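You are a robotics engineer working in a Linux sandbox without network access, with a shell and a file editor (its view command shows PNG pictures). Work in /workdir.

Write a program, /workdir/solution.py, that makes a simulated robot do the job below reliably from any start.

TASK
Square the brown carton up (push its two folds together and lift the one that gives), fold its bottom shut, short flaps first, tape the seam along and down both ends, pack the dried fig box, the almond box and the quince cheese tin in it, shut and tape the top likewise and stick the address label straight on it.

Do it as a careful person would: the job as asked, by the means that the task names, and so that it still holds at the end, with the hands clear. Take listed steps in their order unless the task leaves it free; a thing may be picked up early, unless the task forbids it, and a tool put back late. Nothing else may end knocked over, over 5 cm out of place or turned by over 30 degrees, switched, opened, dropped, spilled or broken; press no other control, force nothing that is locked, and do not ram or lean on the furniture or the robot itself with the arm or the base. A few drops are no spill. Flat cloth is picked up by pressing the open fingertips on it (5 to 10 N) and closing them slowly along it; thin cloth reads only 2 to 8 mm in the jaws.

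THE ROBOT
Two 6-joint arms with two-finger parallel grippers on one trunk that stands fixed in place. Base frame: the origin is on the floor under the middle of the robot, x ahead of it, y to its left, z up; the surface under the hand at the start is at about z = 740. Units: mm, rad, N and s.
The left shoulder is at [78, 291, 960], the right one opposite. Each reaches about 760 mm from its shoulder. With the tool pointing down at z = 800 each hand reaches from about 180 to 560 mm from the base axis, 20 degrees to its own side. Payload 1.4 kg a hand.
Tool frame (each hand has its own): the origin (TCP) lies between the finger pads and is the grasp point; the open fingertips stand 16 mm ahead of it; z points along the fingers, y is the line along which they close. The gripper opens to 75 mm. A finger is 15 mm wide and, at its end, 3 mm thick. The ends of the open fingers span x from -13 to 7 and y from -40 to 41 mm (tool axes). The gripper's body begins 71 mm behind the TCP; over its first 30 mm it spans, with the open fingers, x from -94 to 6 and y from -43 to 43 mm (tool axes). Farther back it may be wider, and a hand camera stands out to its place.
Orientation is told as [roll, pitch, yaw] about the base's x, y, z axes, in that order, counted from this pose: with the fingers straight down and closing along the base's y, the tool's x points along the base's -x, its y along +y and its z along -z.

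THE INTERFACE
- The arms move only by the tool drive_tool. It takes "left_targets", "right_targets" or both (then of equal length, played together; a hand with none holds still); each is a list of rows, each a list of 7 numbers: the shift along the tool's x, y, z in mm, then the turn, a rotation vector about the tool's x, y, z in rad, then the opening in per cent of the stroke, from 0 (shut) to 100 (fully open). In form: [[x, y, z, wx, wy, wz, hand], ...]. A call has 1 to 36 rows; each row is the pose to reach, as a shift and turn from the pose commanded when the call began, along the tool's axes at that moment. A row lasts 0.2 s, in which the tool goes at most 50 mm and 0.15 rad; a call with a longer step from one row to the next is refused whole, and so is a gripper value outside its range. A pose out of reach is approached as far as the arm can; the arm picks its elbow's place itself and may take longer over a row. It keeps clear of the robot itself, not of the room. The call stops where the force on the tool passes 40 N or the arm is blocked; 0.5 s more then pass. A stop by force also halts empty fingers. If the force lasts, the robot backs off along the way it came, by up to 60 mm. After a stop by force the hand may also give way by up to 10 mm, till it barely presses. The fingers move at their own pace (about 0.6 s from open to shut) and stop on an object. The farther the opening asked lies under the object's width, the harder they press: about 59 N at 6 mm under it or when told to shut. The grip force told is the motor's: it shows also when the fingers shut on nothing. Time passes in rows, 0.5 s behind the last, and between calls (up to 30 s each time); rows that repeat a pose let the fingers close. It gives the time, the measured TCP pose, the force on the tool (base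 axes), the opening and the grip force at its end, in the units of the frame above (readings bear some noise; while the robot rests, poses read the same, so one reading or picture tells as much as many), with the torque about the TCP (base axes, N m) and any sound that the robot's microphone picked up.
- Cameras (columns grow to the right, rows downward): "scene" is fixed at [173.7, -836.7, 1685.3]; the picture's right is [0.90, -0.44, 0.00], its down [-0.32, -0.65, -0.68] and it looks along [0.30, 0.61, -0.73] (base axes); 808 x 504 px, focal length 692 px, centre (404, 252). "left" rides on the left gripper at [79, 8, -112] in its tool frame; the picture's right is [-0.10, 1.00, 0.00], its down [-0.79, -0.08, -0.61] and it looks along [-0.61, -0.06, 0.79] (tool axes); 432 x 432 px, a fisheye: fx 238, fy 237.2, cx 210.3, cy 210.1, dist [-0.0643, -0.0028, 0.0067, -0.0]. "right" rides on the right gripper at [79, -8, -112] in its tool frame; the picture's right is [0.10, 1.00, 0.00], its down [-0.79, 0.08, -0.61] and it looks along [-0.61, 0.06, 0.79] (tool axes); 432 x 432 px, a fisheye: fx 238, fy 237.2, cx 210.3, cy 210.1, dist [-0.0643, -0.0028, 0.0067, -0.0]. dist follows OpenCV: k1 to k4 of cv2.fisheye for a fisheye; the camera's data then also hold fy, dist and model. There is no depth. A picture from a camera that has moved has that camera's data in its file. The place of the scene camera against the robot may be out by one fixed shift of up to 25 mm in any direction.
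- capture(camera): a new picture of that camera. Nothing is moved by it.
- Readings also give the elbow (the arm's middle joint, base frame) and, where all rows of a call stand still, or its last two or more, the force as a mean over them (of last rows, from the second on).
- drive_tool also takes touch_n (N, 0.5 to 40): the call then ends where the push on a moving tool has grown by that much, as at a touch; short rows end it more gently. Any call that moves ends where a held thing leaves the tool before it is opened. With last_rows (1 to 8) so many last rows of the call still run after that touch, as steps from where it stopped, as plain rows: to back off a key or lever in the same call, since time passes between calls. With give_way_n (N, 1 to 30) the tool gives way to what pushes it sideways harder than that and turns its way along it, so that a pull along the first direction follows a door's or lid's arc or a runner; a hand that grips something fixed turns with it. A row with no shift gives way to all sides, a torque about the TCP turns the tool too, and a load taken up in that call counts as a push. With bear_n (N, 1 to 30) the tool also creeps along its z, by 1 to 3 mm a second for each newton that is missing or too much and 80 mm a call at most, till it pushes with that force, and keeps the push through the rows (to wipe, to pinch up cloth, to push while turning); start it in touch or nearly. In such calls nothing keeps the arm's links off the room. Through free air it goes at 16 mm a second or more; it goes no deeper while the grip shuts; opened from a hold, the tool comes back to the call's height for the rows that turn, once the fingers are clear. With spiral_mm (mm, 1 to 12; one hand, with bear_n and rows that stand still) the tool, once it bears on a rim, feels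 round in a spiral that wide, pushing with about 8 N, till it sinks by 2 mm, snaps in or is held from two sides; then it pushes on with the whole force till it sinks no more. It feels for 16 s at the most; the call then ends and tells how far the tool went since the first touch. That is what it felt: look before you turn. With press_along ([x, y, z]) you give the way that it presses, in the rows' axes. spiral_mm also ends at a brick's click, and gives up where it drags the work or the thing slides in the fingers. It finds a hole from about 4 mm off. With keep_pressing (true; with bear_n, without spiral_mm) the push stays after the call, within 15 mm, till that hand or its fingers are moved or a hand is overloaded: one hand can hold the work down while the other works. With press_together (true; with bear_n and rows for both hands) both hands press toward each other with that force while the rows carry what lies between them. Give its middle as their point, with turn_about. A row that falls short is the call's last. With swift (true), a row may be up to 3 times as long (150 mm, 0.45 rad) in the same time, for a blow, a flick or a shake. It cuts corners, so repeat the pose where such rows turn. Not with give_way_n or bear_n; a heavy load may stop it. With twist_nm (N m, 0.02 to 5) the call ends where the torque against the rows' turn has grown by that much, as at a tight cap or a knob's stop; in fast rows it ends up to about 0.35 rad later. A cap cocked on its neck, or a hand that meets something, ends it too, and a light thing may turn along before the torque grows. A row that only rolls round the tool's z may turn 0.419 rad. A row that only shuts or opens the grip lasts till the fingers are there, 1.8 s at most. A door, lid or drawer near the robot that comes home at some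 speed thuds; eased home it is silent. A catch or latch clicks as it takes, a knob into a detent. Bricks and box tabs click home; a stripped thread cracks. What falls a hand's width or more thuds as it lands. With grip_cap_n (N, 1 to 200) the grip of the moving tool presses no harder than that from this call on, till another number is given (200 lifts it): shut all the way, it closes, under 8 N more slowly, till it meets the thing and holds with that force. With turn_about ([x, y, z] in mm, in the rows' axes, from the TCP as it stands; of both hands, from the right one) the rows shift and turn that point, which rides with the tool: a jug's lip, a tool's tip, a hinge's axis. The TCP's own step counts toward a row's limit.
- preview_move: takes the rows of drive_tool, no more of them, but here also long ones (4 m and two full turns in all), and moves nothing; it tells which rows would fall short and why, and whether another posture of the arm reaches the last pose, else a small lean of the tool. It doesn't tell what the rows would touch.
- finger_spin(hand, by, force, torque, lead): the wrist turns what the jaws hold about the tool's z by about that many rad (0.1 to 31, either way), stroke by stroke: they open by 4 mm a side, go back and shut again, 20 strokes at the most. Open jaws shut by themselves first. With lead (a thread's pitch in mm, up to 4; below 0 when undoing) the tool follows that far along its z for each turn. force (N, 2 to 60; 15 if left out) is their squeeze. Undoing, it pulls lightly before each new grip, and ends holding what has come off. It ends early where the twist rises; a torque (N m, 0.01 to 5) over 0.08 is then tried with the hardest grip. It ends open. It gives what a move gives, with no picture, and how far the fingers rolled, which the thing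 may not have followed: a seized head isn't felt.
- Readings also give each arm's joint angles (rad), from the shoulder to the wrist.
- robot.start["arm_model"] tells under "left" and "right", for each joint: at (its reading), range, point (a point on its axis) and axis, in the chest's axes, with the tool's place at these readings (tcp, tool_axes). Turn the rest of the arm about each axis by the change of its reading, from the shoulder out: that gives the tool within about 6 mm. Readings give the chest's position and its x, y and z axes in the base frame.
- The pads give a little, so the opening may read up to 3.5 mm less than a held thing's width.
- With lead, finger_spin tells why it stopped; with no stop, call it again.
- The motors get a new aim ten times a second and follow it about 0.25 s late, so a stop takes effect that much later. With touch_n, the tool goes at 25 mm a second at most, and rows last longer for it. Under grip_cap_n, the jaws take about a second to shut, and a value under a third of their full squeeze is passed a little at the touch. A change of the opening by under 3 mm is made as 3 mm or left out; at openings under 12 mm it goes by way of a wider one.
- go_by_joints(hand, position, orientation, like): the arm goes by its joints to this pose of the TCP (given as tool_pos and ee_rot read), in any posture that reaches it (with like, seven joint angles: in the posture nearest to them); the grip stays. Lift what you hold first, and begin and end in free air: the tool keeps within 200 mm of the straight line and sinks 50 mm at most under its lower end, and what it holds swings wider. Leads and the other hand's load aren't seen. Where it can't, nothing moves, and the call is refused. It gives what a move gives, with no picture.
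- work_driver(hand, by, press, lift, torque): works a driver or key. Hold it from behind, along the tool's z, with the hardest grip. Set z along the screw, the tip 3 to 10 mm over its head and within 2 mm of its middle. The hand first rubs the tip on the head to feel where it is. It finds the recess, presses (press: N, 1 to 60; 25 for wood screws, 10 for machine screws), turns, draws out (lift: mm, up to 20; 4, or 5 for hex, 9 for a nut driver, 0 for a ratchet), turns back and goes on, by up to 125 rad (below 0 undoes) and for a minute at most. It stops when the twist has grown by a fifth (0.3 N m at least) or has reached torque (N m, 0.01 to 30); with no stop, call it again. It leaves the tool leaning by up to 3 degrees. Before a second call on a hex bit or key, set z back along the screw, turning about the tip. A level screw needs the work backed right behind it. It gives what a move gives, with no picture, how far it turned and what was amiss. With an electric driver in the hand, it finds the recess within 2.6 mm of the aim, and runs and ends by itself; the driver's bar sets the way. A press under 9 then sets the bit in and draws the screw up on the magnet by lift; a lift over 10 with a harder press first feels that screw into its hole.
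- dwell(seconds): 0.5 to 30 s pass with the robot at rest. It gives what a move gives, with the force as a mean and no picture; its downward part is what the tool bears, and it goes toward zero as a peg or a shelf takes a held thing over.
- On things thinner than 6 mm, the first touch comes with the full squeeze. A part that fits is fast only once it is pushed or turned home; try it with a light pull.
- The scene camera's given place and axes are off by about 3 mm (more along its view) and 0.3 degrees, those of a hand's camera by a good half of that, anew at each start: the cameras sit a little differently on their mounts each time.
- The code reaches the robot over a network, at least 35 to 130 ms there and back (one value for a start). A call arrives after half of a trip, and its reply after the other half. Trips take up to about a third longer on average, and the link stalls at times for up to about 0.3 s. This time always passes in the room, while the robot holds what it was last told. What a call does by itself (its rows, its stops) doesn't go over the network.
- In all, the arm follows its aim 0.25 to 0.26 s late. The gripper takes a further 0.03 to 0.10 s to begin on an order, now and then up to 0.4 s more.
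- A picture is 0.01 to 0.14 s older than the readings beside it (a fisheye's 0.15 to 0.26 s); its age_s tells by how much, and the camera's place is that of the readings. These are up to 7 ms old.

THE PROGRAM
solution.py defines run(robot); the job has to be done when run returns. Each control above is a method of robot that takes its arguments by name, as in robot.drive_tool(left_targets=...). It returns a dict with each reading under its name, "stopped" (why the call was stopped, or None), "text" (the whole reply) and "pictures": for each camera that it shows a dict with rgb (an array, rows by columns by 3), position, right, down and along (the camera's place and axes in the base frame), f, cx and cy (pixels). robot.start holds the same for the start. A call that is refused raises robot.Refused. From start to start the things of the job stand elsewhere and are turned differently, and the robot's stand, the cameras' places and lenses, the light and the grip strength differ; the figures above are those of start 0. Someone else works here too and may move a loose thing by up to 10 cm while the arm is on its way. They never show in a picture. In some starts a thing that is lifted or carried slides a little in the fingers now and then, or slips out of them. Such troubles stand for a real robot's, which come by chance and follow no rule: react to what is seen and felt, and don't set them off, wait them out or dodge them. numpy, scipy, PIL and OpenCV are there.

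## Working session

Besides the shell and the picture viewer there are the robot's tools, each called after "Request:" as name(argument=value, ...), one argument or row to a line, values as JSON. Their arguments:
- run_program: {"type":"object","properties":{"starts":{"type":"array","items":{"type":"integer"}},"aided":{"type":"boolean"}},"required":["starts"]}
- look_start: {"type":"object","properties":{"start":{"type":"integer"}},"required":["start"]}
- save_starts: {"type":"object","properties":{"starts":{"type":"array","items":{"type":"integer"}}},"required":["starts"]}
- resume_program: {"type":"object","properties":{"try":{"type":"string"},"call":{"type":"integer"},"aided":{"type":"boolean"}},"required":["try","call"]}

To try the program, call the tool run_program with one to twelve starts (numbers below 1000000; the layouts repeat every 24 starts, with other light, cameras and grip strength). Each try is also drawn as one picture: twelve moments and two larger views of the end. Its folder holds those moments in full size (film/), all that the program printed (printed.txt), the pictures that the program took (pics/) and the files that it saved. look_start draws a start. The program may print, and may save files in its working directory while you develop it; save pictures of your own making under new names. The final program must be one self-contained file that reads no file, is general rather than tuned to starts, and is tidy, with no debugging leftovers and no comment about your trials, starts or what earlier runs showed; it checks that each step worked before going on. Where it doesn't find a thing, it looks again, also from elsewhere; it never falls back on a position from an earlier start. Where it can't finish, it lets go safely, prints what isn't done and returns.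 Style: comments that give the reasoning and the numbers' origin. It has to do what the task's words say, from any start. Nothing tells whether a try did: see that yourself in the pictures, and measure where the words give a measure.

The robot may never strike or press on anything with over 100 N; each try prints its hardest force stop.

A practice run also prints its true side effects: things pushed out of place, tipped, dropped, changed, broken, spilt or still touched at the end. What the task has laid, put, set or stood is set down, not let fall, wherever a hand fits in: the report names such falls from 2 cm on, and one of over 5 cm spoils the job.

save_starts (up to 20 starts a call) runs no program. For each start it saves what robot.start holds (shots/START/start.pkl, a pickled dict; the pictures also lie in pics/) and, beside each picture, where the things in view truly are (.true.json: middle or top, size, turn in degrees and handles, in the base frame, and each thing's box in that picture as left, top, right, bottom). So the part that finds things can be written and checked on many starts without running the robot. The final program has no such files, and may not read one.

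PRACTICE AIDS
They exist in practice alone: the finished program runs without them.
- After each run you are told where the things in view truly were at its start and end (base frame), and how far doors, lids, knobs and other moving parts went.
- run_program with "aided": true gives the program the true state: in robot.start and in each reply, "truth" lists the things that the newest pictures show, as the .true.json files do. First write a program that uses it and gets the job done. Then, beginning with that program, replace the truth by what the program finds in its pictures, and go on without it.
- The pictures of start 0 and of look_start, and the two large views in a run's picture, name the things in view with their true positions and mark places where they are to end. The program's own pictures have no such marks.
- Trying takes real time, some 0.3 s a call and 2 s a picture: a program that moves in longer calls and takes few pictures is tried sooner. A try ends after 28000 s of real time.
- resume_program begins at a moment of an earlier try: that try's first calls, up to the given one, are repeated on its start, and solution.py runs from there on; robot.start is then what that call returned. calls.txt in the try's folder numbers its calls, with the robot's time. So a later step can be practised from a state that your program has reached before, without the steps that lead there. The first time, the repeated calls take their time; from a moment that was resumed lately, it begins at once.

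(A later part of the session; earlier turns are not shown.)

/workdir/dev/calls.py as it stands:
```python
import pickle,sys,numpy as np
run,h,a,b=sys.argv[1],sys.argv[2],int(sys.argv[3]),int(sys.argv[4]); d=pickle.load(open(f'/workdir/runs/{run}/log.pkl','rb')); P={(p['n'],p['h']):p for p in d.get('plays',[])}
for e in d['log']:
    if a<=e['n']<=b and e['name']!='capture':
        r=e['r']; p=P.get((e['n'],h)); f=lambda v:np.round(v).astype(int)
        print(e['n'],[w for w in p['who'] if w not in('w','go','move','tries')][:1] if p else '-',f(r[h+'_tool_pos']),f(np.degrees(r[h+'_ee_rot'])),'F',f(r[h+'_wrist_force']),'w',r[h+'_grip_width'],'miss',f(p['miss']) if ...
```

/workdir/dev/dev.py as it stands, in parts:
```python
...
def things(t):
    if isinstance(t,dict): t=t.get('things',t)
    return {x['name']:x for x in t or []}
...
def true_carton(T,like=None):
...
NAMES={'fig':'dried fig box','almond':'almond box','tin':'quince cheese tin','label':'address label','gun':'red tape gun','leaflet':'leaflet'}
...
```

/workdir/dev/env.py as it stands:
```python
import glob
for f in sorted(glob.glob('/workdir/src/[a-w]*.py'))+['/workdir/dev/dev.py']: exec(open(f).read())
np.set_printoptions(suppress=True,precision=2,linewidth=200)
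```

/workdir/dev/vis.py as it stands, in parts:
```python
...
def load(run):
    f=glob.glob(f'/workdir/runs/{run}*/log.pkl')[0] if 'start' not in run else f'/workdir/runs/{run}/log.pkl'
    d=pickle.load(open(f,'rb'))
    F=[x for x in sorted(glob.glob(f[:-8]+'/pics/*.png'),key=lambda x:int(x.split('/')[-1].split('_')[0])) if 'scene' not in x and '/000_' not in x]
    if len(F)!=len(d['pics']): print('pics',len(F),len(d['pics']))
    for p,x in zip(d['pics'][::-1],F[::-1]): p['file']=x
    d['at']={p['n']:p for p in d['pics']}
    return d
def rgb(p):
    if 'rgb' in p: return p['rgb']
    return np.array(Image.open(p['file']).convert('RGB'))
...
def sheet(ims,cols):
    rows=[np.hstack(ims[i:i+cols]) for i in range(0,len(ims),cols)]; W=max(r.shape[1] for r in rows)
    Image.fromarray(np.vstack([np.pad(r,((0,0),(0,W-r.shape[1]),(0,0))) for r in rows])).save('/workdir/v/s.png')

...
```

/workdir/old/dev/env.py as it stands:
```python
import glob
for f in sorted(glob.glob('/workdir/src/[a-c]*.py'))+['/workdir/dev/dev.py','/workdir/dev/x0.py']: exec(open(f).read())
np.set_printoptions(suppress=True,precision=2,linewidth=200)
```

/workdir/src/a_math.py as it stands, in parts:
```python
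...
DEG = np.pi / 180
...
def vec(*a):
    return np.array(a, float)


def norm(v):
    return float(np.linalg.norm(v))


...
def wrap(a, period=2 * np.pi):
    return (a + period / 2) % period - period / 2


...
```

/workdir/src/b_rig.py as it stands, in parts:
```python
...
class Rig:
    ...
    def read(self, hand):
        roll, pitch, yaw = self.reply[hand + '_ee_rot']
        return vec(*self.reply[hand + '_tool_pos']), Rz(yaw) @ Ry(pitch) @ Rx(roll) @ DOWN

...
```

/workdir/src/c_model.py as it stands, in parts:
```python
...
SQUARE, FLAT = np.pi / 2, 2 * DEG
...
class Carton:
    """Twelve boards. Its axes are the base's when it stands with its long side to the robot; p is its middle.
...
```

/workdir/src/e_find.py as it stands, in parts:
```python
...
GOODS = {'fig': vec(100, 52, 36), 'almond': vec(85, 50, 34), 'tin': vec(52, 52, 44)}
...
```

```bash
cd /workdir && cat src/e_find.py
```

```text
# ---------------------------------------------------------------- finding things

GOODS = {'fig': vec(100, 52, 36), 'almond': vec(85, 50, 34), 'tin': vec(52, 52, 44)}
LABEL = vec(114, 76, 0.2)


def ring(radius, height, count=36):
    out = Rz(np.arange(count) * 2 * np.pi / count)
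    return out[..., 0] * radius + Z * height, out[..., 1] * radius * 2 * np.pi / count, []


def lines(*corners):
    """The edge points of a run of straight lines."""
    legs = [(a, b, int(norm(b - a) / 7)) for a, b in zip(corners, corners[1:])]
    return (np.vstack([a + np.outer((np.arange(n) + 0.5) / n, b - a) for a, b, n in legs]),
            np.vstack([np.tile((b - a) / n, (n, 1)) for a, b, n in legs]), [])


def solid(centre, size):
    return box_shape([Box(centre, np.eye(3), size)])


def joined(*shapes):
    points, tangents, solids = zip(*shapes)
    return np.vstack(points), np.vstack(tangents), sum(solids, [])


def placed(shape, p, R):
    return p + shape[0] @ R.T, shape[1] @ R.T, [Box(p + R @ b.centre, R @ b.R, 2 * b.half) for b in shape[2]]


class Kind:
    """A thing's colour and outline in its own frame, the height of that frame as it stands, and the room it takes."""

    def __init__(self, colour, shape, height, turn, room):
        self.colour, self.shape, self.height, self.turn, self.room = colour, shape, TABLE + height, turn, room


# Sizes as measured in the pictures. `turn` is how far each way a thing has to be turned to try all its poses. The
# label's x points from its free end into the feeder; the gun's frame lies in its hub, with x to its front and z up.
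KINDS = {
    'fig': Kind('purple', solid(NOTHING, GOODS['fig']), 18, SQUARE, (NOTHING, GOODS['fig'])),
    'almond': Kind('green', solid(NOTHING, GOODS['almond']), 17, SQUARE, (NOTHING, GOODS['almond'])),
    'tin': Kind('yellow', ring(26, 22, 24), 22, 0, (NOTHING, GOODS['tin'])),
    'label': Kind('white', lines(*(LABEL * (x, y, 0) / 2 for x, y in ((1, 1), (1, -1), (-1, -1), (-1, 1), (1, 1)))),
                  75, SQUARE, (vec(14, 0, -36), (144, 120, 78))),
    'gun': Kind('red', joined(ring(37.5, 25), solid(vec(-125, -27, 0), (127, 21, 24))), 29, np.pi,
                (vec(-36.5, -10.5, 0), (310, 130, 58))),
    'leaflet': Kind('white', lines(vec(45, 210, 90), vec(0, 210, 0), vec(0, -210, 0), vec(45, -210, 90)), 1, 0.7,
                    (vec(97, 0, 132), (194, 420, 266))),
}


class Thing(Box):
    """The room that a thing on the table takes up, with the place p and the yaw of its own frame."""

    def __init__(self, name, p, yaw):
        centre, size = KINDS[name].room
        super().__init__(p + Rz(yaw) @ centre, Rz(yaw), size)
        self.name, self.p, self.yaw = name, p, yaw

    def at(self, p, yaw):
        return Thing(self.name, p, yaw)


def fit_thing(picture, name, p, R, spread=(6, 6, 1.5, 0.005, 0.005, 0.12), blur=4.0):
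    kind = KINDS[name]
    fit = refine(picture, kind.colour, lambda x: placed(kind.shape, p + x[:3], rot(x[3:]) @ R), np.zeros(6), spread, blur)
    fit.pose = p + fit.x[:3], rot(fit.x[3:]) @ R
    return fit


def guesses(picture, name):
    """Poses of a thing on the table that roughly explain the patches of its colour."""
    kind = KINDS[name]
    if name == 'leaflet':     # it runs into the wall's white, so all of the table's back is searched
        starts = [(vec(750, 0, kind.height), 260, 20)]
    else:
        top = kind.height + kind.shape[0][:, 2].mean()
        patches = [picture.onto(outline[::3, 0], top) for outline in picture.blobs(kind.colour)[:8]]
        starts = [(vec(*patch.mean(0)[:2], kind.height), 15, 5) for patch in patches
                  if 30 < np.ptp(patch, axis=0).max() < 190 and norm(patch.mean(0)[:2]) < 1000][:4]
    return [(p + vec(*x[:2], 0), Rz(x[2])) for p, reach, step in starts
            for x in sweep(picture, kind.colour, placed(kind.shape, p, np.eye(3)), p, reach, kind.turn, step, 2)]


def locate(pictures, name, last=None):
    """The thing where the pictures agree best, or None. last is where it was seen before."""
    kind = KINDS[name]
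    known = [(vec(*last.p[:2], kind.height), last.R)] if last else []
    fits = [fit_thing(picture, name, *pose, blur=5) for picture in pictures for pose in known + guesses(picture, name)]
    enough = len(kind.shape[0]) * (0.1 if kind.shape[2] else 0.3)       # a solid hides two thirds of its edges
    fits = [fit for fit in fits if fit.matched > enough and fit.share > (0.5 if last else 0.6)]
    if not fits:
        return None
    agree = lambda a: [b for b in fits if norm(a.pose[0] - b.pose[0]) < 15]
    best = max(max(map(agree, fits), key=lambda group: sum(fit.score for fit in group)), key=lambda fit: fit.score)
    p, yaw = best.pose[0], heading(best.pose[1][:, 0])
    return Thing(name, p, yaw if name == 'gun' else wrap(yaw, np.pi))


def lying_flat(xy, yaw):
    """At yaw 0 the fold that gives is on the right, and the flaps of the end UP point to the robot."""
    return Carton(vec(*xy, TABLE + BOARD + SHORT / 2 * np.sin(FLAT)), Rz(yaw) @ Ry(-SQUARE), FLAT)


def fit_carton(picture, c, spread, blur=4.0):
    """spread: shift and turn, then the skew and the four upper flaps if they are to be fitted too."""
    def changed(x):
        x = np.r_[x, np.zeros(11 - len(x))]
        return Carton(c.p + x[:3], rot(x[3:6]) @ c.R, c.skew + x[6],
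                      {**c.flaps, **{(UP, w): c.flaps[UP, w] + a for w, a in zip(WALLS, x[7:])}}, c.taped)

    fit = refine(picture, 'brown', lambda x: box_shape(changed(x).boxes()), np.zeros(len(spread)), spread, blur)
    fit.carton = changed(fit.x)
    return fit


def search_carton(picture, c, reach, turn, step, spread, count=3):
    """The best fit among the poses that a grid around c suggests."""
    grid = sweep(picture, 'brown', box_shape(c.boxes()), c.p, reach, turn, step, count)
    blur = 0.6 * step * picture.data['f'] / norm(c.p - picture.p)
    return max((fit_carton(picture, c.but(p=c.p + vec(*x[:2], 0), R=Rz(x[2]) @ c.R), spread, max(blur, 3)) for x in grid),
               key=lambda fit: fit.score)


def swing(sightings, wall):
    """The angle of this upper flap that best fits the pictures, each of which comes with the carton as it shows it."""
    def score(picture, c, angle):
        points, tangents, flap = box_shape([c.bent(wall, angle).panels()[UP, wall]])
        seen = visible(picture, 'brown', points, tangents, c.boxes([(UP, wall)]) + flap)
        uv, normal, weight = picture.trace(points[seen], tangents[seen])
        return weight @ (np.exp(-picture.misses('brown', uv, normal)[1] / 8) - 0.35) - 2 * abs(angle - c.flaps[UP, wall])

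    return max(np.arange(-15, 160, 3) * DEG, key=lambda angle: sum(score(*sighting, angle) for sighting in sightings))


def refit(picture, c):
    return fit_carton(picture, c, np.multiply(leeway(c, 0.06, 0.06), 0.6), 3)


def leeway(c, skew, flaps):
    """How far the carton may be off when it was last seen or set down. A shut or flat one keeps its shape."""
    rigid = min(c.flaps[UP, w] for w in WALLS) > 85 * DEG or c.skew < 2 * FLAT
    return [6, 6, 2, 0.012, 0.012, 0.04] + ([] if rigid else [skew] + [flaps] * 4)


def best_fit(picture, shapes, give, reach, turn, step):
    """The best fit of these shapes. If that is poor, the carton may have been moved, and a grid around it is tried."""
    fit = max((fit_carton(picture, k, leeway(k, *give), 6) for k in shapes), key=lambda fit: fit.score)
    if fit.share < 0.72:
        wide = max((search_carton(picture, k, reach, turn, step, leeway(k, *give)) for k in shapes[:1] + shapes[2::3]),
                   key=lambda fit: fit.score)
        fit = wide if wide.score > 1.15 * max(fit.score, 0) + 5 else fit
    return fit


def carton_near(picture, c):
    """The carton in a close view, or None if it is not about where and as it was."""
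    fit = best_fit(picture, [c.levelled()], (0.015, 0.03), 42, 0.15, 7)
    return fit if fit.matched > 50 and fit.share > 0.5 else None


def carton_in(picture, c, flaps=()):
    """The carton in a view of all of it, up to 11 cm from c, or None. The named flaps may stand at any angle."""
    c, shapes = c.levelled(), []
    if max(c.flaps.values()) < 60 * DEG:      # till a flap is folded in, nothing holds it square
        shapes = ([c.but(skew=skew * DEG) for skew in (72, 84, 96)] if c.R[2, 2] > 0.7 else
                  [c.raised(skew * DEG) for skew in (2, 25, 45, 65, 85)])
    fit = best_fit(picture, [c] + shapes, (0.07, 0.06), 110, 0.6, 10)
    for wall in flaps:
        fit = refit(picture, fit.carton.bent(wall, swing([(picture, fit.carton)], wall)))
    return fit if fit.matched > 60 and fit.share > 0.52 else None


# ---------------------------------------------------------------- calibration

# How far the readings are out, as found on the flat carton: joints, the arm's base, the camera's mount. The last
# row is what no such constant explains, and differs from posture to posture.
ERRORS = np.r_[vec(0.8, 0.8, 0.8, 4, 1.8, 1.8) * DEG, [10] * 3, [1.5] * 3, [0.2 * DEG] * 3]
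SCATTER = vec(0.1, 0.12, 0.12, 0.2, 0.15, 0.12) * DEG
ROUGH = vec(15, 15, 15, 0.07, 0.07, 0.07)


CELL = 10
CELLS = np.moveaxis(np.mgrid[100:900:CELL, -900:900:CELL, TABLE:TABLE + 1], 0, -1)[:, :, 0]


def plan_view(pictures, colour):
    """For each cell of the table: the pictures that show this colour there, less those that show another."""
    votes = np.zeros(CELLS.shape[:2], np.float32)
    for picture in pictures:
        pixels = picture.pixels(picture.project(CELLS))
        steep = np.linalg.norm(CELLS - picture.p, axis=-1) < 3 * (picture.p[2] - TABLE)
        votes += (2.0 * picture.mask(colour)[pixels] - 1) * picture.free[pixels] * steep
    return votes


def flat_guess(pictures):
    """The flat carton's outline laid over the plan view where it covers most card."""
    votes, best = np.clip(plan_view(pictures, 'card'), -1, 1), []
    near = np.moveaxis(np.mgrid[-23:24, -23:24, 0:1], 0, -1)[:, :, 0] * CELL
    for yaw in np.arange(0, 180, 5) * DEG:
        inside = Box(NOTHING, Rz(yaw), (2 * RIM, LONG + SHORT, 1)).distance(near) < 0
        cover = cv2.filter2D(votes, -1, inside.astype(np.float32), borderType=cv2.BORDER_CONSTANT)
        best.append((cover.max(), yaw, CELLS.reshape(-1, 3)[cover.argmax()]))
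    cover, yaw, p = max(best, key=lambda item: item[0])
    return lying_flat(p[:2], yaw) if cover > 200 else None


def table_top(pictures):
    """The robot stands square to the table, so its edges are where the rows and columns of wooden cells end."""
    wood = plan_view(pictures, 'wood') > 1
    x = CELLS[wood.sum(1) > 25, 0, 0]
    y = CELLS[0, wood[CELLS[:, 0, 0] < 600].sum(0) > 6, 1]
    return Box(((x.min() + 1000) / 2, (y.min() + y.max()) / 2, TABLE), np.eye(3), (1000 - x.min(), np.ptp(y), 2000))


def good(fits):
    return [(picture, fit) for picture, fit in fits if fit.matched > 50 and fit.share > 0.5]


def calibrate(arms, sightings):
    """Finds both arms' reading errors from the flat carton's seeming poses. Returns it, and each picture's misfit."""
    whiten = []
    for picture, fit in sightings:
        _, _, points, turns = chain(picture.hand, picture.reading)
        moves = np.c_[np.cross(turns, fit.carton.p - points), turns].T * SCATTER
        whiten.append(np.linalg.inv(np.linalg.cholesky(
            fit.covariance + moves @ moves.T + np.diag([0.5] * 3 + [3e-6] * 3))))
    first = max(sightings, key=lambda sighting: sighting[1].score)[1].carton

    def unpack(x):
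        errors = {h: np.split(e * ERRORS, (6, 9)) for h, e in zip(HANDS, x[:30].reshape(2, 15))}
        return errors, lying_flat(first.p[:2] + 30 * x[30:32], first.yaw + 0.1 * x[32])

    def misfit(x):
        errors, c = unpack(x)
        rows = []
        for (picture, fit), W in zip(sightings, whiten):
            p, R = picture.place(*errors[picture.hand])
            turn = picture.R @ R.T
            rows.append(W @ np.r_[picture.p + turn @ (c.p - p) - fit.carton.p, cv2.Rodrigues(turn @ c.R @ fit.carton.R.T)[0][:, 0]])
        return np.array(rows)

    x, trust = np.zeros(33), np.ones((len(sightings), 1))
    for _ in range(3):        # a picture that was fitted wrongly loses its weight
        x = least_squares(lambda x: np.r_[(misfit(x) * trust).ravel(), x[:30]], x, max_nfev=4).x
        off = np.sqrt((misfit(x) ** 2).mean(1, keepdims=True))
        trust = 1 / (1 + (off / max(2 * np.median(off), 2)) ** 2)
    errors, c = unpack(x)
    for hand in HANDS:
        arms[hand].offset, arms[hand].shift, arms[hand].eye = errors[hand]
    return c, off[:, 0]


def calibrate_on_carton(arms, pictures):
    """Calibrates both arms on the flat carton and returns it, or None if a hand has not seen enough of it."""
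    guess = {h: flat_guess([picture for picture in pictures if picture.hand == h]) for h in HANDS}
    if None in guess.values():
        return None
    # Only the slots between its flaps tell one end from the other, so all pictures decide that together.
    yaw = {h: guess['right'].yaw + wrap(guess[h].yaw - guess['right'].yaw, np.pi) for h in HANDS}
    twins = [[(picture, search_carton(picture, lying_flat(guess[picture.hand].p[:2], yaw[picture.hand] + turn),
                                      40, 0.1, 10, ROUGH, 2)) for picture in pictures] for turn in (0, np.pi)]
    sightings = good(max(twins, key=lambda fits: sum(max(fit.score, 0) for _, fit in fits)))
    for spread in (ROUGH / 4, None):
        if min(sum(picture.hand == h for picture, _ in sightings) for h in HANDS) < 3:
            return None
        c, off = calibrate(arms, sightings)
        for picture in pictures:
            picture.p, picture.R = picture.place(picture.arm.offset, picture.arm.shift, picture.arm.eye)
        if spread is not None:
            sightings = good([(picture, fit_carton(picture, c, spread, 5)) for picture in pictures])
    return c if np.median(off) < 2 else None
```

```bash
cd /workdir && export OMP_NUM_THREADS=1 && cat > /tmp/a.py <<'E'
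exec(open('/workdir/dev/vis.py').read())
d=load('080_start10')
ims=[rgb(d['at'][n]) for n in (406,411,416,422,426,429,432,436)]
sheet(ims,4)
for n in (422,426,429,432,436):
    print(n,[t for t in d['at'][n]['truth'] if 'gun' in t['name']])
E
python3 /tmp/a.py
```

```text
422 [{'name': 'red tape gun', 'centre': [642.0, -582.0, 789.0], 'size': [307.0, 125.0, 58.0], 'yaw': 129.0, 'tilt': 90, 'foot_top_z': [676.0, 903.0], 'handles': [[701.0, -655.0, 772.0]]}]
426 [{'name': 'red tape gun', 'centre': [642.0, -582.0, 789.0], 'size': [307.0, 125.0, 58.0], 'yaw': 129.0, 'tilt': 90, 'foot_top_z': [676.0, 903.0], 'handles': [[701.0, -655.0, 772.0]]}]
429 [{'name': 'red tape gun', 'centre': [642.0, -582.0, 789.0], 'size': [307.0, 125.0, 58.0], 'yaw': 129.0, 'tilt': 90, 'foot_top_z': [676.0, 903.0], 'handles': [[701.0, -655.0, 772.0]]}]
432 [{'name': 'red tape gun', 'centre': [642.0, -582.0, 789.0], 'size': [307.0, 125.0, 58.0], 'yaw': 129.0, 'tilt': 90, 'foot_top_z': [676.0, 903.0], 'handles': [[701.0, -655.0, 772.0]]}]
436 []
```

View /workdir/v/s.png

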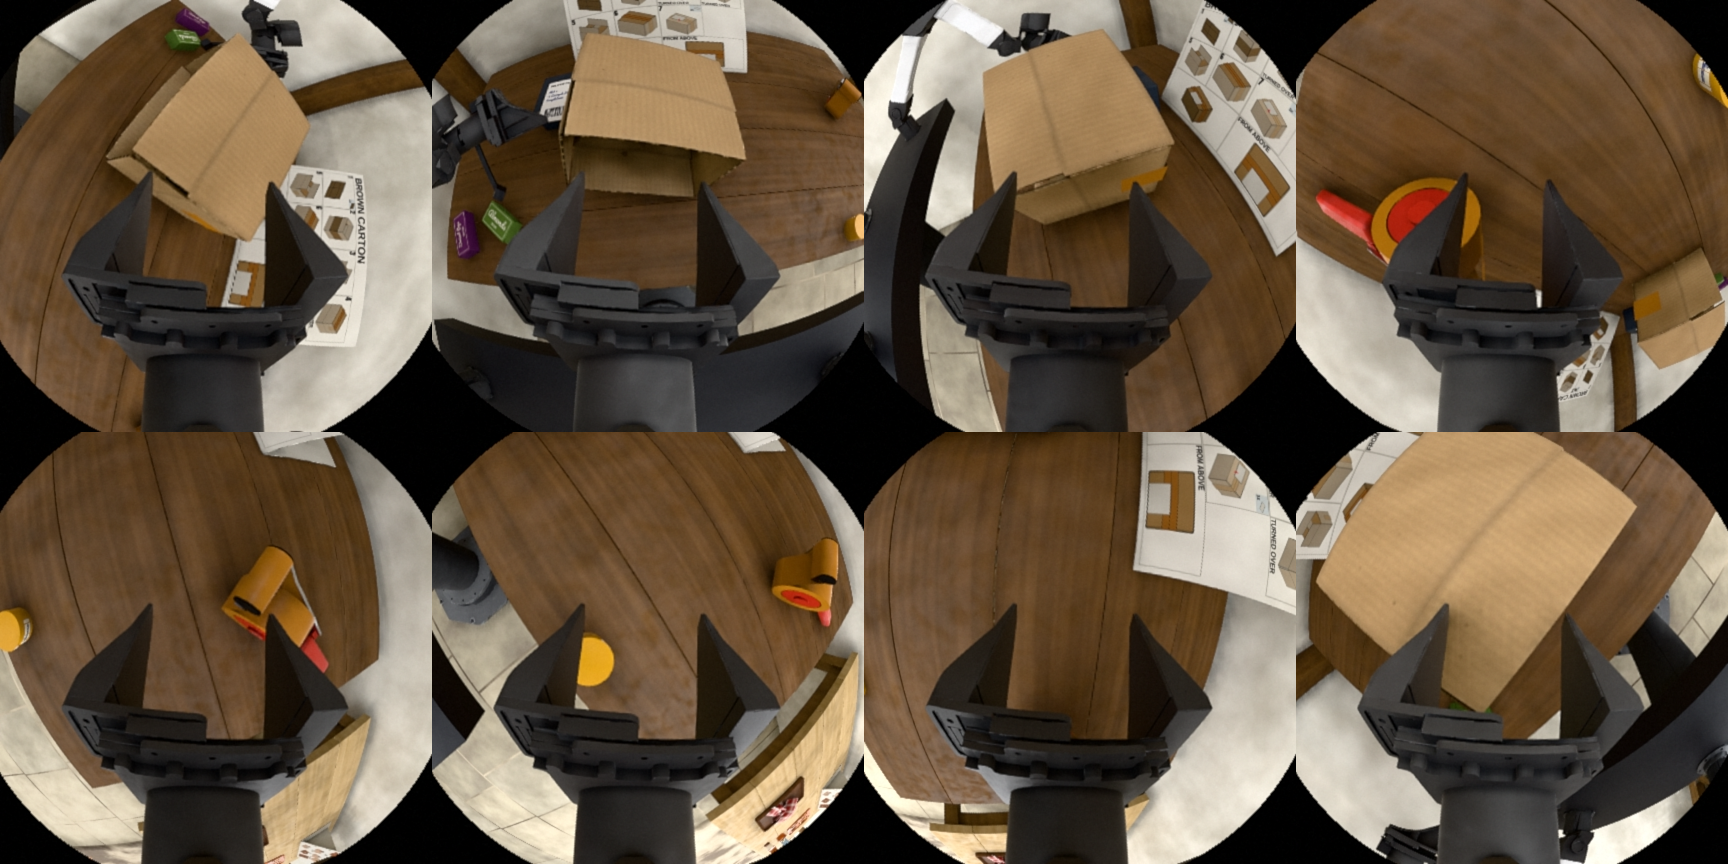

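```bash
cd /workdir && echo ---2; dev/L 080_start2 'stand_up' 170 | head -40; echo ---13; dev/L 080_start13 'survey' 170 | head -60
```

```text
---2
stand_up [452 -94] 5d t=338 #166
 [#171 l] c=[470 -53 818] yaw 5.0 skew 88 tilt 89 UP n0 l0 f3 r2 m66 s0.75 | err [-1 0 0] [-0.5 0.6 0.3] sk-1 0 0 1 1
 [#182 l] c=[455 -92 871] yaw 5.9 skew 84 UP n1 l-1 f-4 r4 m202 s0.73 | err [-1 -3 -1] [-0.1 -0. -1.1] sk1 0 -1 -1 2
== mark open call 182 t=374 cpu 16
crease right right t=374 #182
 [#186 r] c=[458 -91 869] yaw 7.1 skew 83 UP n0 l-1 f-4 r3 m166 s0.75 | err [3 -2 -2] [0.1 0.5 -0. ] sk1 0 -1 -0 2
 [#199 r] c=[460 -89 867] yaw 5.1 skew 87 UP n1 l1 f-5 r48 m258 s0.79 | err [0 0 -4] [-0.2 0.5 -0.6] sk1 1 1 2 0
 [#204 r] c=[463 -88 872] yaw 6.2 skew 86 UP n1 l-1 f-7 r50 m239 s0.85 | err [3 1 1] [0.6 0.1 0.5] sk-0 0 -1 -0 2
 => right 49 (true 48)
overbend right right t=421 #204
 choose r 0.82 (12d -40)
 [#208 r] c=[461 -88 871] yaw 5.7 skew 86 UP n1 l0 f-7 r50 m167 s0.72 | err [2 1 -1] [-0. -0. -0.] sk0 1 0 -0 2
 [#216 r] c=[458 -91 868] yaw 6.9 skew 87 UP n3 l2 f-6 r104 m233 s0.67 | err [-1 0 -4] [-0.1 0.4 -0.1] sk-0 2 2 0 1
 [#221 r] c=[463 -90 872] yaw 7.4 skew 87 UP n1 l-0 f-8 r105 m232 s0.84 | err [3 1 0] [0.5 0.2 0.3] sk-0 1 -0 -1 1
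 => right 104 (true 103)
crease left left t=480 #221
 [#226 l] c=[461 -91 872] yaw 7.5 skew 87 UP n0 l-0 f-7 r95 m178 s0.75 | err [1 -1 0] [-0.4 0.2 0.4] sk-0 0 -0 -1 -8
 [#239 l] c=[463 -94 870] yaw 6.7 skew 87 UP n-0 l51 f-9 r94 m231 s0.83 | err [2 -3 -1] [-0.1 -0. -0.1] sk-0 -0 1 -2 1
 [#244 l] c=[463 -92 874] yaw 7.6 skew 87 UP n2 l51 f-9 r95 m229 s0.91 | err [2 -1 3] [-0.7 0.1 0.8] sk-1 2 1 -3 1
 => left 51 (true 50)
overbend left left t=527 #244
 choose l 0.08 (20d -30)
Stopped: the left arm cannot reach [415. -2. 999.].
== mark bfold call 246 t=535 cpu 24
return_gun t=535 #246
 take right gun ([-95 -28 -6] R) t=535 #246
 [#249] gun@[416 -587]34 err [-1. -1.7 0.1] 0.1
 put right gun@[523 -389]11 t=544 #252
 [#260] gun@[522 -390]10 err [-2.9 -0.3 -0.4] 0.6
== mark btape call 260 t=553 cpu 25
== mark over call 261 t=556 cpu 25
Not done: fold its bottom shut; tape the bottom; turn the carton over; pack the fig box; pack the almond box; pack the tin; fold the top shut; tape the top; stick the lab
END t=556 calls 261 cpu 25
---13
survey t=0 #0
 gauge [-5. 2. -0.] carton carton@[441 -95] -94 table x>250 y -720..560 fig@[456 190]-75 almond@[373 360]56 tin@[317 -306]0 label@[574 188]-18 gun@[489 -450]-14 leaflet@[
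== mark survey call 47 t=75 cpu 8
park_gun t=75 #47
 take right gun ([-95 -28 -6] R) t=75 #47
 [#51] gun@[491 -450]-14 err [0.3 0.3 -0.1] -0.0
 put right gun@[418 -586]35 t=92 #54
set_aside tin .. t=102 #61
 take right tin ([1 0 22] R) t=102 #61
 [#65] tin@[317 -305]0 err [0.7 1. -0.8] -0.0
 put right tin@[315 -485]204 t=116 #68
set_aside almond .. t=128 #76
set_aside fig .. t=128 #76
 take left fig ([-23 0 18] R) t=128 #76
 [#80] fig NONE
 search left fig [456 190 757] t=136 #80
 [#85] fig@[449 196]-76 err [-1.6 1.4 0.1] 0.1
 put left fig@[365 235]168 t=162 #92
drag ([450 -180] 0d) t=174 #100
 [#104 r] c=[443 -93 745] yaw -94.0 skew 2 UP n0 l0 f0 r0 m171 s0.89 | err [1 2 -1] [-0.2 -0. -0.2] sk0 0 0 0 0
 [#113 r] c=[428 -188 744] yaw -34.2 skew 2 UP n0 l0 f0 r0 m158 s0.86 | err [-3 -1 -2] [-0.2 0.4 0. ] sk-0 -0 0 0 0
drag ([450 -180] 0d) t=203 #113
 [#116 r] c=[432 -186 745] yaw -34.2 skew 2 UP n0 l0 f0 r0 m125 s0.99 | err [1 0 -1] [0.1 -0.4 -0. ] sk-0 -0 0 0 0
 [#123 r] c=[449 -175 745] yaw -30.0 skew 2 UP n0 l0 f0 r0 m144 s0.83 | err [-4 -3 -1] [-0.2 0.5 0.3] sk-0 -0 ? 0 0
drag ([450 -180] 0d) t=224 #123
 [#126 r] c=[453 -173 745] yaw -30.3 skew 2 UP n0 l0 f0 r0 m126 s0.99 | err [1 0 -1] [0.1 -0.4 -0. ] sk0 -0 0 0 0
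 [#133 r] c=[448 -176 745] yaw -30.0 skew 2 UP n0 l0 f0 r0 m144 s0.83 | err [-4 -4 -1] [-0.1 0.5 0.2] sk-0 -0 ? 0 0
square t=244 #133
 choose r -3.73 (25d 0d)
 [#136 r] c=[449 -175 745] yaw -30.5 skew 2 UP n0 l0 f0 r0 m120 s0.86 | err [-4 -2 -1] [-0.2 0.3 -0.3] sk-0 -0 0 0 0
 [#141 l] c=[451 -178 749] yaw -30.0 skew 2 tilt 91 UP n0 l0 f0 r0 m138 s0.76 | err [-1 -5 2] [-1. -0.2 0.3] sk-0 -0 0 0 0
 >> #146 t=267 right hand out of reach, approached as far as the arm can : row 3 (row 3: the arm would meet the robot's body; short by 6.0 mm and 0.0 rad)
 !!RETRY row 3 (row 3: the arm would meet the robot's body; short by 6.0 mm and 0.0 rad)
 choose l 0.98 (0d 0d 45d 1)
 [#152 l] c=[454 -174 748] yaw -29.9 skew 2 tilt 91 UP n0 l0 f0 r0 m151 s0.77 | err [1 -2 2] [-0.3 -0.6 0.3] sk0 0 0 0 0
 choose r -3.54 (25d -20d)
 [#156 r] c=[451 -174 744] yaw -30.4 skew 2 UP n0 l0 f0 r0 m196 s0.98 | err [-1 -1 -3] [-0.1 0.1 -0.1] sk0 0 0 0 0
 [#161 l] c=[453 -175 749] yaw -29.8 skew 2 UP n0 l0 f0 r0 m161 s0.89 | err [0 -2 3] [-0.5 0.4 0.4] sk0 0 0 0 0
 >> #166 t=306 right hand out of reach, approached as far as the arm can : row 2 (row 2: the arm would meet the robot's body; short by 5.0 mm and 0.0 rad)
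 !!RETRY row 2 (row 2: the arm would meet the robot's body; short by 5.0 mm and 0.0 rad)
 [#172 l] c=[454 -174 748] yaw -29.9 skew 2 tilt 91 UP n0 l0 f0 r0 m149 s0.75 | err [2 -2 2] [-0.3 -0.6 0.4] sk0 0 0 0 0
 choose r -3.48 (25d -20d)
 [#176 r] c=[451 -174 743] yaw -30.5 skew 2 UP n0 l0 f0 r0 m193 s0.98 | err [-1 -1 -3] [-0.2 0.2 -0.2] sk0 0 0 0 0
 [#181 l] c=[453 -179 748] yaw -30.0 skew 2 UP n0 l0 f0 r0 m172 s0.95 | err [0 -6 2] [-0.9 0.1 0.2] sk0 0 0 0 0
 >> #186 t=344 right hand out of reach, approached as far as the arm can : row 2 (row 2: the arm would meet the robot's body; short by 4.0 mm and 0.0 rad)
 !!RETRY row 2 (row 2: the arm would meet the robot's body; short by 4.0 mm and 0.0 rad)
 [#192 l] c=[454 -174 748] yaw -30.0 skew 2 tilt 91 UP n0 l0 f0 r0 m159 s0.79 | err [1 -1 2] [-0.4 -0.7 0.3] sk0 0 0 0 0
 choose r -3.59 (25d -20d)
 [#196 r] c=[452 -174 743] yaw -30.6 skew 2 UP n0 l0 f0 r0 m193 s0.97 | err [-1 -1 -3] [-0.2 0.1 -0.3] sk0 0 0 0 0
 [#201 l] c=[449 -176 749] yaw -29.9 skew 2 tilt 91 UP n0 l0 f0 r0 m133 s0.75 | err [-4 -4 2] [-1.1 -0.6 0.5] sk0 0 0 0 0
 >> #206 t=382 right hand out of reach, approached as far as the arm can : row 2 (row 2: the arm would meet the robot's body; short by 5.0 mm and 0.0 rad)
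 !!RETRY row 2 (row 2: the arm would meet the robot's body; short by 5.0 mm and 0.0 rad)
 [#212 l] c=[454 -174 748] yaw -29.9 skew 2 tilt 91 UP n0 l0 f0 r0 m155 s0.77 | err [1 -1 2] [-0.4 -0.6 0.4] sk0 0 0 0 0
 choose r -3.60 (25d -20d)
 [#216 r] c=[452 -174 743] yaw -30.6 skew 2 UP n0 l0 f0 r0 m192 s0.96 | err [-1 -1 -3] [-0.2 0.2 -0.2] sk0 0 0 0 0
 [#221 l] c=[454 -175 750] yaw -29.8 skew 2 UP n0 l0 f0 r0 m160 s0.87 | err [1 -2 4] [-0.5 0.4 0.5] sk0 0 0 0 0
 >> #226 t=420 right hand out of reach, approached as far as the arm can : row 2 (row 2: the arm would meet the robot's body; short by 5.0 mm and 0.0 rad)
 !!RETRY row 2 (row 2: the arm would meet the robot's body; short by 5.0 mm and 0.0 rad)
 [#232 l] c=[455 -175 748] yaw -30.0 skew 2 tilt 91 UP n0 l0 f0 r0 m154 s0.77 | err [2 -2 2] [-0.4 -0.6 0.3] sk0 0 0 0 0
Stopped: row 2 (row 2: the arm would meet the robot's body; short by 5.0 mm and 0.0 rad).
```

```bash
cd /workdir && echo ---11; dev/L 080_start11 '^pack fig' 170 | head -90; python3 dev/calls.py 080_start11 left 548 563
```

```text
---11
pack fig ([425 20] -14d) t=910 #398
 shift_open ([425 20] -14d) t=910 #398
 [#402 l] c=[459 -18 797] yaw -1.0 skew 92 UP n0 l-0 f-0 r-0 m108 s0.74 | err [-1 -1 -1] [0. 0.2 0.8] sk-0 -0 -0 -1 -0
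 [#412 l] c=[423 20 796] yaw -13.0 skew 93 UP n1 l-0 f1 r-1 m241 s0.71 | err [0 -1 -2] [-0.2 -0.1 0.6] sk-0 1 -0 1 -1
 set_aside fig .. t=941 #412
 take left fig ([9 0 18] R) t=941 #412
 [#415] fig@[336 458]30 err [-6.5 -2.7 0.1] -0.1
 [#422 l] c=[426 19 798] yaw -13.5 skew 93 UP n1 l-0 f1 r-1 m103 s0.81 | err [4 -2 0] [0. -0.1 0.1] sk-0 0 -0 -0 -1
 [#431 l] c=[425 20 796] yaw -13.7 skew 92 UP n1 l-0 f2 r-2 m240 s0.72 | err [0 -1 -2] [-0.2 -0. 0.8] sk-0 1 -0 1 -2
== mark fig call 431 t=979 cpu 48
pack almond ([425 20] -14d) t=979 #431
 set_aside almond .. t=979 #431
 take left almond ([-19 0 17] R) t=979 #431
 [#434] almond@[364 333]-75 err [-3.7 -1.1 -0.2] 1.2
 [#441 l] c=[430 20 798] yaw -14.5 skew 93 UP n0 l-0 f2 r-1 m103 s0.84 | err [5 -1 0] [-0.1 -0.2 0.1] sk0 0 -0 1 -1
 [#450 l] c=[426 20 796] yaw -13.5 skew 92 UP n1 l-0 f2 r-2 m219 s0.65 | err [1 0 -1] [-0.1 -0.1 0.9] sk-0 1 -0 1 -2
== mark almond call 450 t=1014 cpu 49
pack tin ([461 -110] 4d) t=1014 #450
 shift_open ([461 -110] 4d) t=1014 #450
 [#454 l] c=[425 17 796] yaw -13.9 skew 93 UP n1 l-0 f1 r-2 m113 s0.78 | err [1 -3 -2] [0.2 0.1 0.5] sk0 1 -0 1 -2
 [#464 l] c=[461 -109 798] yaw 5.3 skew 92 UP n2 l-1 f2 r-2 m182 s0.72 | err [4 -3 0] [-0.3 -0.4 0.5] sk-0 1 -1 1 -2
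 set_aside tin .. t=1047 #464
 take right tin ([-4 0 22] R) t=1047 #464
 [#468] tin@[311 -409]37 err [-0.7 -2. 0.2] -0.0
 [#476 r] c=[463 -107 798] yaw 5.5 skew 93 UP n1 l-1 f1 r-2 m104 s0.77 | err [5 -1 0] [0.2 -0.1 0.7] sk-0 0 -1 1 -2
 [#485 r] c=[459 -105 795] yaw 4.3 skew 94 UP n1 l1 f3 r-1 m222 s0.73 | err [2 2 -2] [0.1 0.1 -0.8] sk1 1 1 2 -1
== mark packed call 485 t=1090 cpu 53
crease right right t=1090 #485
 choose r 0.97 (14d 0d -1 0)
 [#488 r] c=[462 -104 799] yaw 5.0 skew 94 UP n-0 l1 f3 r-1 m148 s0.70 | err [5 2 1] [0.4 -0.1 -0.1] sk1 0 1 3 -1
 [#500 r] c=[459 -105 796] yaw 4.4 skew 94 UP n0 l2 f3 r48 m209 s0.67 | err [2 1 -2] [0.1 0.4 -0.9] sk1 0 2 3 3
 [#505 r] c=[459 -106 797] yaw 5.3 skew 93 UP n0 l0 f1 r45 m221 s0.77 | err [3 0 -1] [0.2 0.7 -0. ] sk0 0 0 0 0
 => right 46 (true 45)
overbend right right t=1128 #505
 [#509 r] c=[459 -106 796] yaw 5.3 skew 93 UP n0 l-1 f1 r46 m169 s0.68 | err [2 0 -1] [-0.3 -0. 0. ] sk0 0 -1 0 1
 STOP #511 stopped in row 6 (right hand): the held thing left the tool; the commanded pose is now the measured one
 [#519 r] c=[455 -104 795] yaw 6.0 skew 93 UP n0 l1 f-0 r93 m209 s0.66 | err [-2 0 -2] [-0. 0.8 0.7] sk1 0 1 -1 -0
 [#524 r] c=[460 -103 796] yaw 5.1 skew 93 UP n0 l1 f0 r93 m213 s0.79 | err [3 1 -1] [0.2 0.2 -0.1] sk1 1 1 -1 0
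 => right 93 (true 93)
crease left left t=1187 #524
 [#529 l] c=[458 -107 797] yaw 5.6 skew 93 UP n0 l-1 f-0 r94 m170 s0.74 | err [2 -3 -1] [-0.3 0.4 0.4] sk0 0 -1 -1 1
 [#542 l] c=[460 -107 797] yaw 5.9 skew 92 UP n0 l19 f-0 r94 m210 s0.78 | err [4 -3 -1] [-0.2 -0.1 0.6] sk-0 0 -31 -0 1
 [#547 l] c=[459 -105 798] yaw 6.0 skew 92 UP n1 l51 f-1 r94 m229 s0.87 | err [2 -1 1] [-0.4 0.2 0.7] sk-0 1 1 -2 2
 => left 51 (true 50)
overbend left left t=1235 #547
 choose l 0.74 (8d -35)
 [#551 l] c=[459 -108 797] yaw 5.4 skew 92 UP n1 l51 f-1 r94 m172 s0.77 | err [2 -4 0] [-0.5 0.1 0.1] sk-1 1 1 -1 2
 [#558 l] c=[459 -104 796] yaw 5.3 skew 92 UP n-0 l80 f0 r94 m208 s0.75 | err [4 -3 -1] [-0.2 -0. 0.6] sk-0 0 -0 -0 2
 [#563 l] c=[458 -103 799] yaw 5.4 skew 92 UP n1 l74 f-1 r94 m211 s0.83 | err [3 -2 1] [-0.5 0.1 0.7] sk-0 1 -6 -2 1
 => left 80 (true 80)
 !!RETRY the left flap does not stay down
 [#568 l] c=[459 -104 796] yaw 5.2 skew 92 UP n-0 l79 f-0 r94 m218 s0.78 | err [4 -3 -1] [-0.2 0.1 0.6] sk-0 -0 -1 -1 1
overbend left left t=1306 #568
 choose l 0.72 (8d -35)
 [#571 l] c=[460 -105 798] yaw 5.0 skew 92 UP n0 l79 f-0 r94 m135 s0.73 | err [5 -4 0] [-0.6 0. 0.3] sk-0 0 -1 -1 2
 [#578 l] c=[459 -102 796] yaw 4.5 skew 92 UP n-0 l80 f-0 r94 m214 s0.77 | err [4 -3 -1] [-0. -0.1 0.6] sk-0 -0 -0 -0 2
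 [#583 l] c=[457 -100 798] yaw 4.6 skew 92 UP n1 l75 f-1 r94 m201 s0.79 | err [3 -1 1] [-0.4 0.2 0.7] sk-0 1 -6 -1 2
 => left 80 (true 80)
 !!RETRY the left flap does not stay down
 [#588 l] c=[458 -102 796] yaw 4.5 skew 92 UP n-0 l79 f-0 r94 m208 s0.75 | err [4 -3 -1] [-0.1 0. 0.6] sk-0 0 -1 -0 2
overbend left left t=1372 #588
 choose l 0.76 (8d -30)
 [#591 l] c=[458 -102 797] yaw 4.3 skew 92 UP n1 l80 f-0 r94 m142 s0.71 | err [4 -3 0] [-0.4 0.2 0.5] sk-0 1 -1 -1 2
 [#598 l] c=[458 -101 796] yaw 3.9 skew 92 UP n-0 l80 f-0 r94 m213 s0.77 | err [4 -3 -1] [-0.2 0.1 0.7] sk-0 -0 -0 -0 2
 [#603 l] c=[456 -98 798] yaw 3.9 skew 93 UP n1 l74 f-2 r94 m204 s0.80 | err [2 -1 1] [-0.5 0. 0.6] sk-0 1 -6 -2 2
 => left 80 (true 80)
 !!RETRY the left flap does not stay down
 [#608 l] c=[458 -100 796] yaw 3.9 skew 92 UP n-0 l79 f-0 r94 m204 s0.73 | err [4 -3 -1] [-0.2 -0.1 0.6] sk-0 -0 -1 -1 2
overbend left left t=1437 #608
 choose l 0.79 (8d -30)
 [#611 l] c=[457 -101 797] yaw 3.6 skew 92 UP n1 l79 f-0 r94 m149 s0.74 | err [3 -3 0] [-0.6 0.2 0.3] sk-0 1 -1 -1 2
 [#618 l] c=[457 -98 797] yaw 3.1 skew 92 UP n0 l80 f-0 r94 m199 s0.72 | err [4 -3 -1] [-0.2 -0. 0.7] sk-0 0 -0 -0 2
 [#623 l] c=[456 -96 798] yaw 3.1 skew 92 UP n1 l74 f-1 r94 m211 s0.83 | err [3 -1 1] [-0.5 0.1 0.7] sk-0 1 -6 -1 1
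 => left 80 (true 80)
 !!RETRY the left flap does not stay down
 [#628 l] c=[457 -98 796] yaw 3.0 skew 92 UP n0 l79 f-1 r94 m204 s0.74 | err [4 -3 -1] [-0.2 0.1 0.7] sk-0 0 -1 -1 2
overbend left left t=1503 #628
 choose l 0.82 (8d -30)
 [#631 l] c=[457 -98 797] yaw 2.8 skew 92 UP n1 l80 f-1 r94 m143 s0.71 | err [3 -3 0] [-0.6 0.2 0.4] sk-1 1 -0 -1 2
 [#638 l] c=[456 -96 796] yaw 2.2 skew 92 UP n1 l80 f-0 r94 m206 s0.74 | err [4 -4 -1] [-0.1 -0.1 0.6] sk-0 1 -0 -0 2
 [#643 l] c=[455 -94 798] yaw 2.3 skew 92 UP n1 l75 f-1 r94 m209 s0.82 | err [3 -1 1] [-0.4 0.1 0.7] sk-0 1 -6 -1 1
 => left 80 (true 80)
 !!RETRY the left flap does not stay down
 [#648 l] c=[456 -95 796] yaw 2.1 skew 92 UP n0 l80 f-1 r94 m203 s0.74 | err [3 -3 -1] [-0.1 0.1 0.6] sk-1 0 -1 -2 2
Stopped: the left flap does not stay down.
== mark tfold call 649 t=1573 cpu 80
return_gun t=1573 #649
 take right gun ([-95 -28 -6] R) t=1573 #649
 [#652] gun@[397 -576]49 err [0.9 -1.4 -0.4] 0.6
 put right gun@[534 -356]1 t=1582 #655
548 - [365 -39 963] [ 19 -12 -65] F [-5  8 -3] w 51.5 miss  
549 ['travel'] [416 -22 932] [-2 -9  8] F [-4  3 -1] w 51.5 miss [ 5 -1  3] 
550 ['settle'] [414 -21 930] [-2 -9  8] F [ 2 -1  2] w 51.5 miss [2 0 1] 
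552 ['overbend'] [410 -30 835] [-1 -9  7] F [1 0 5] w 42.0 miss [-1  2  3] 
553 ['overbend'] [412 -25 836] [-3 -9  8] F [-4  3  2] w 37.9 miss [ 0 -5  3] 
554 - [412 -25 836] [-3 -9  8] F [-2  0  2] w 37.7 miss  
555 ['overbend'] [407 -26 890] [-1 -8  7] F [-1  2 -1] w 43.7 miss [-3 -1 -3] 
556 ['travel'] [400  74 950] [-56  40  38] F [ 2  0 -1] w 74.7 miss [ 3  0 -2] 
557 - [400  74 950] [-56  40  38] F [ 3  0 -1] w 74.7 miss  
559 - [423  72 881] [  0 -28 -27] F [ 1  1 -1] w 74.7 miss  
560 - [ 417   45 1020] [  43   36 -100] F [-2  5 -1] w 74.7 miss  
561 ['travel'] [ 290 -100  984] [  24   48 -150] F [1 5 0] w 74.7 miss [3 0 1] 
562 - [ 290 -100  983] [  23   48 -150] F [1 2 0] w 74.7 miss  
```

```bash
cd /workdir && export OMP_NUM_THREADS=1 && cat > dev/goods.py <<'E'
exec(open('/workdir/dev/vis.py').read())
for f in sorted(glob.glob(f'/workdir/runs/{sys.argv[1]}*/log.pkl')):
    d=pickle.load(open(f,'rb')); M={m[0]:m[1] for m in d['marks']}
    if 'packed' not in M: continue
    out={}
    for p in d['pics']:
        if M['over']<p['n']<=M['packed']+25:
            T=things(p['truth']); c=true_carton(T,Carton(**p['prior']))
            if not c: continue
            for n in GOODS:
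                t=T.get(NAMES[n])
                if t and norm((vec(*t['centre'])-c.p)[:2])<90 and t['centre'][2]<800: out[n]=f"{n} {np.round((vec(*t['centre'])-c.p)@c.R).astype(int)} y{wrap(t['yaw']*DEG-c.yaw-SQUARE,np.pi)/DEG:.0f} t{t.get('tilt')}"
    print(f.split('/')[-2],*out.values(),sep=' | ')
E
python3 dev/goods.py 080; python3 dev/goods.py 07; cat > /tmp/a.py <<'E'
exec(open('/workdir/dev/vis.py').read())
d=load('080_start11'); e=load('080_start12')
ims=[rgb(d['at'][n]) for n in (485,500,505,551)]
sheet(ims,4)
E
python3 /tmp/a.py
```

```text
080_start11 | fig [ 45 -16 -32] y-0 t0 | almond [-16 -43 -33] y-0 t0 | tin [ -7  60 -24] y69 t88
080_start12 | fig [ 44 -15 -33] y0 t0 | almond [-16 -46 -34] y0 t0 | tin [-13  35 -25] y81 t87
080_start15 | fig [ 43 -17 -33] y0 t0 | almond [-18 -47 -34] y0 t0 | tin [-15  23 -30] y23 t7
080_start16 | fig [ 45 -17 -32] y2 t0 | almond [-17 -47 -33] y-0 t0 | tin [-16  23 -28] y52 t6
080_start17 | fig [ 42 -17 -32] y0 t0 | almond [-16 -47 -33] y-1 t0 | tin [-15  24 -29] y42 t8
080_start18 | fig [ 44 -11 -33] y0 t0 | almond [-18 -43 -34] y0 t0 | tin [-15  27 -29] y35 t9
080_start19 | fig [ 45 -15 -33] y2 t0 | almond [-17 -48 -34] y-0 t0 | tin [-17  23 -30] y17 t7
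080_start20 | fig [ 44 -21 -33] y-2 t3 | almond [-16 -49 -34] y1 t0 | tin [-17  22 -30] y27 t7
080_start8 | fig [ 44 -15 -33] y-1 t0 | almond [-17 -48 -34] y1 t0 | tin [-18  21 -30] y10 t7
073_start9 | fig [ 42 -17 -33] y-1 t0 | almond [-11 -49 -34] y0 t0 | tin [-14  20 -30] y22 t7
074_start0 | fig [ 39 -14 -33] y-1 t0 | almond [-14 -47 -34] y0 t0 | tin [-16  23 -30] y29 t8
074_start1 | fig [ 44 -17 -33] y0 t0 | almond [-17 -49 -33] y-1 t0 | tin [-16  22 -30] y-18 t7
074_start3 | fig [ 45 -12 -33] y1 t0 | almond [-16 -46 -34] y0 t0 | tin [-15  24 -28] y14 t8
074_start4 | fig [ 43 -16 -33] y3 t0 | almond [-18 -44 -33] y-0 t0 | tin [-15  25 -29] y-14 t6
074_start5 | fig [ 43 -16 -33] y1 t0 | almond [-17 -48 -34] y0 t0 | tin [-14  23 -30] y6 t7
074_start6 | fig [ 45 -17 -33] y0 t0 | almond [-16 -44 -34] y0 t0 | tin [-16  25 -29] y27 t6
074_start7 | fig [ 44 -17 -33] y-1 t0 | almond [-16 -46 -34] y-0 t0 | tin [-15  24 -29] y19 t8
```

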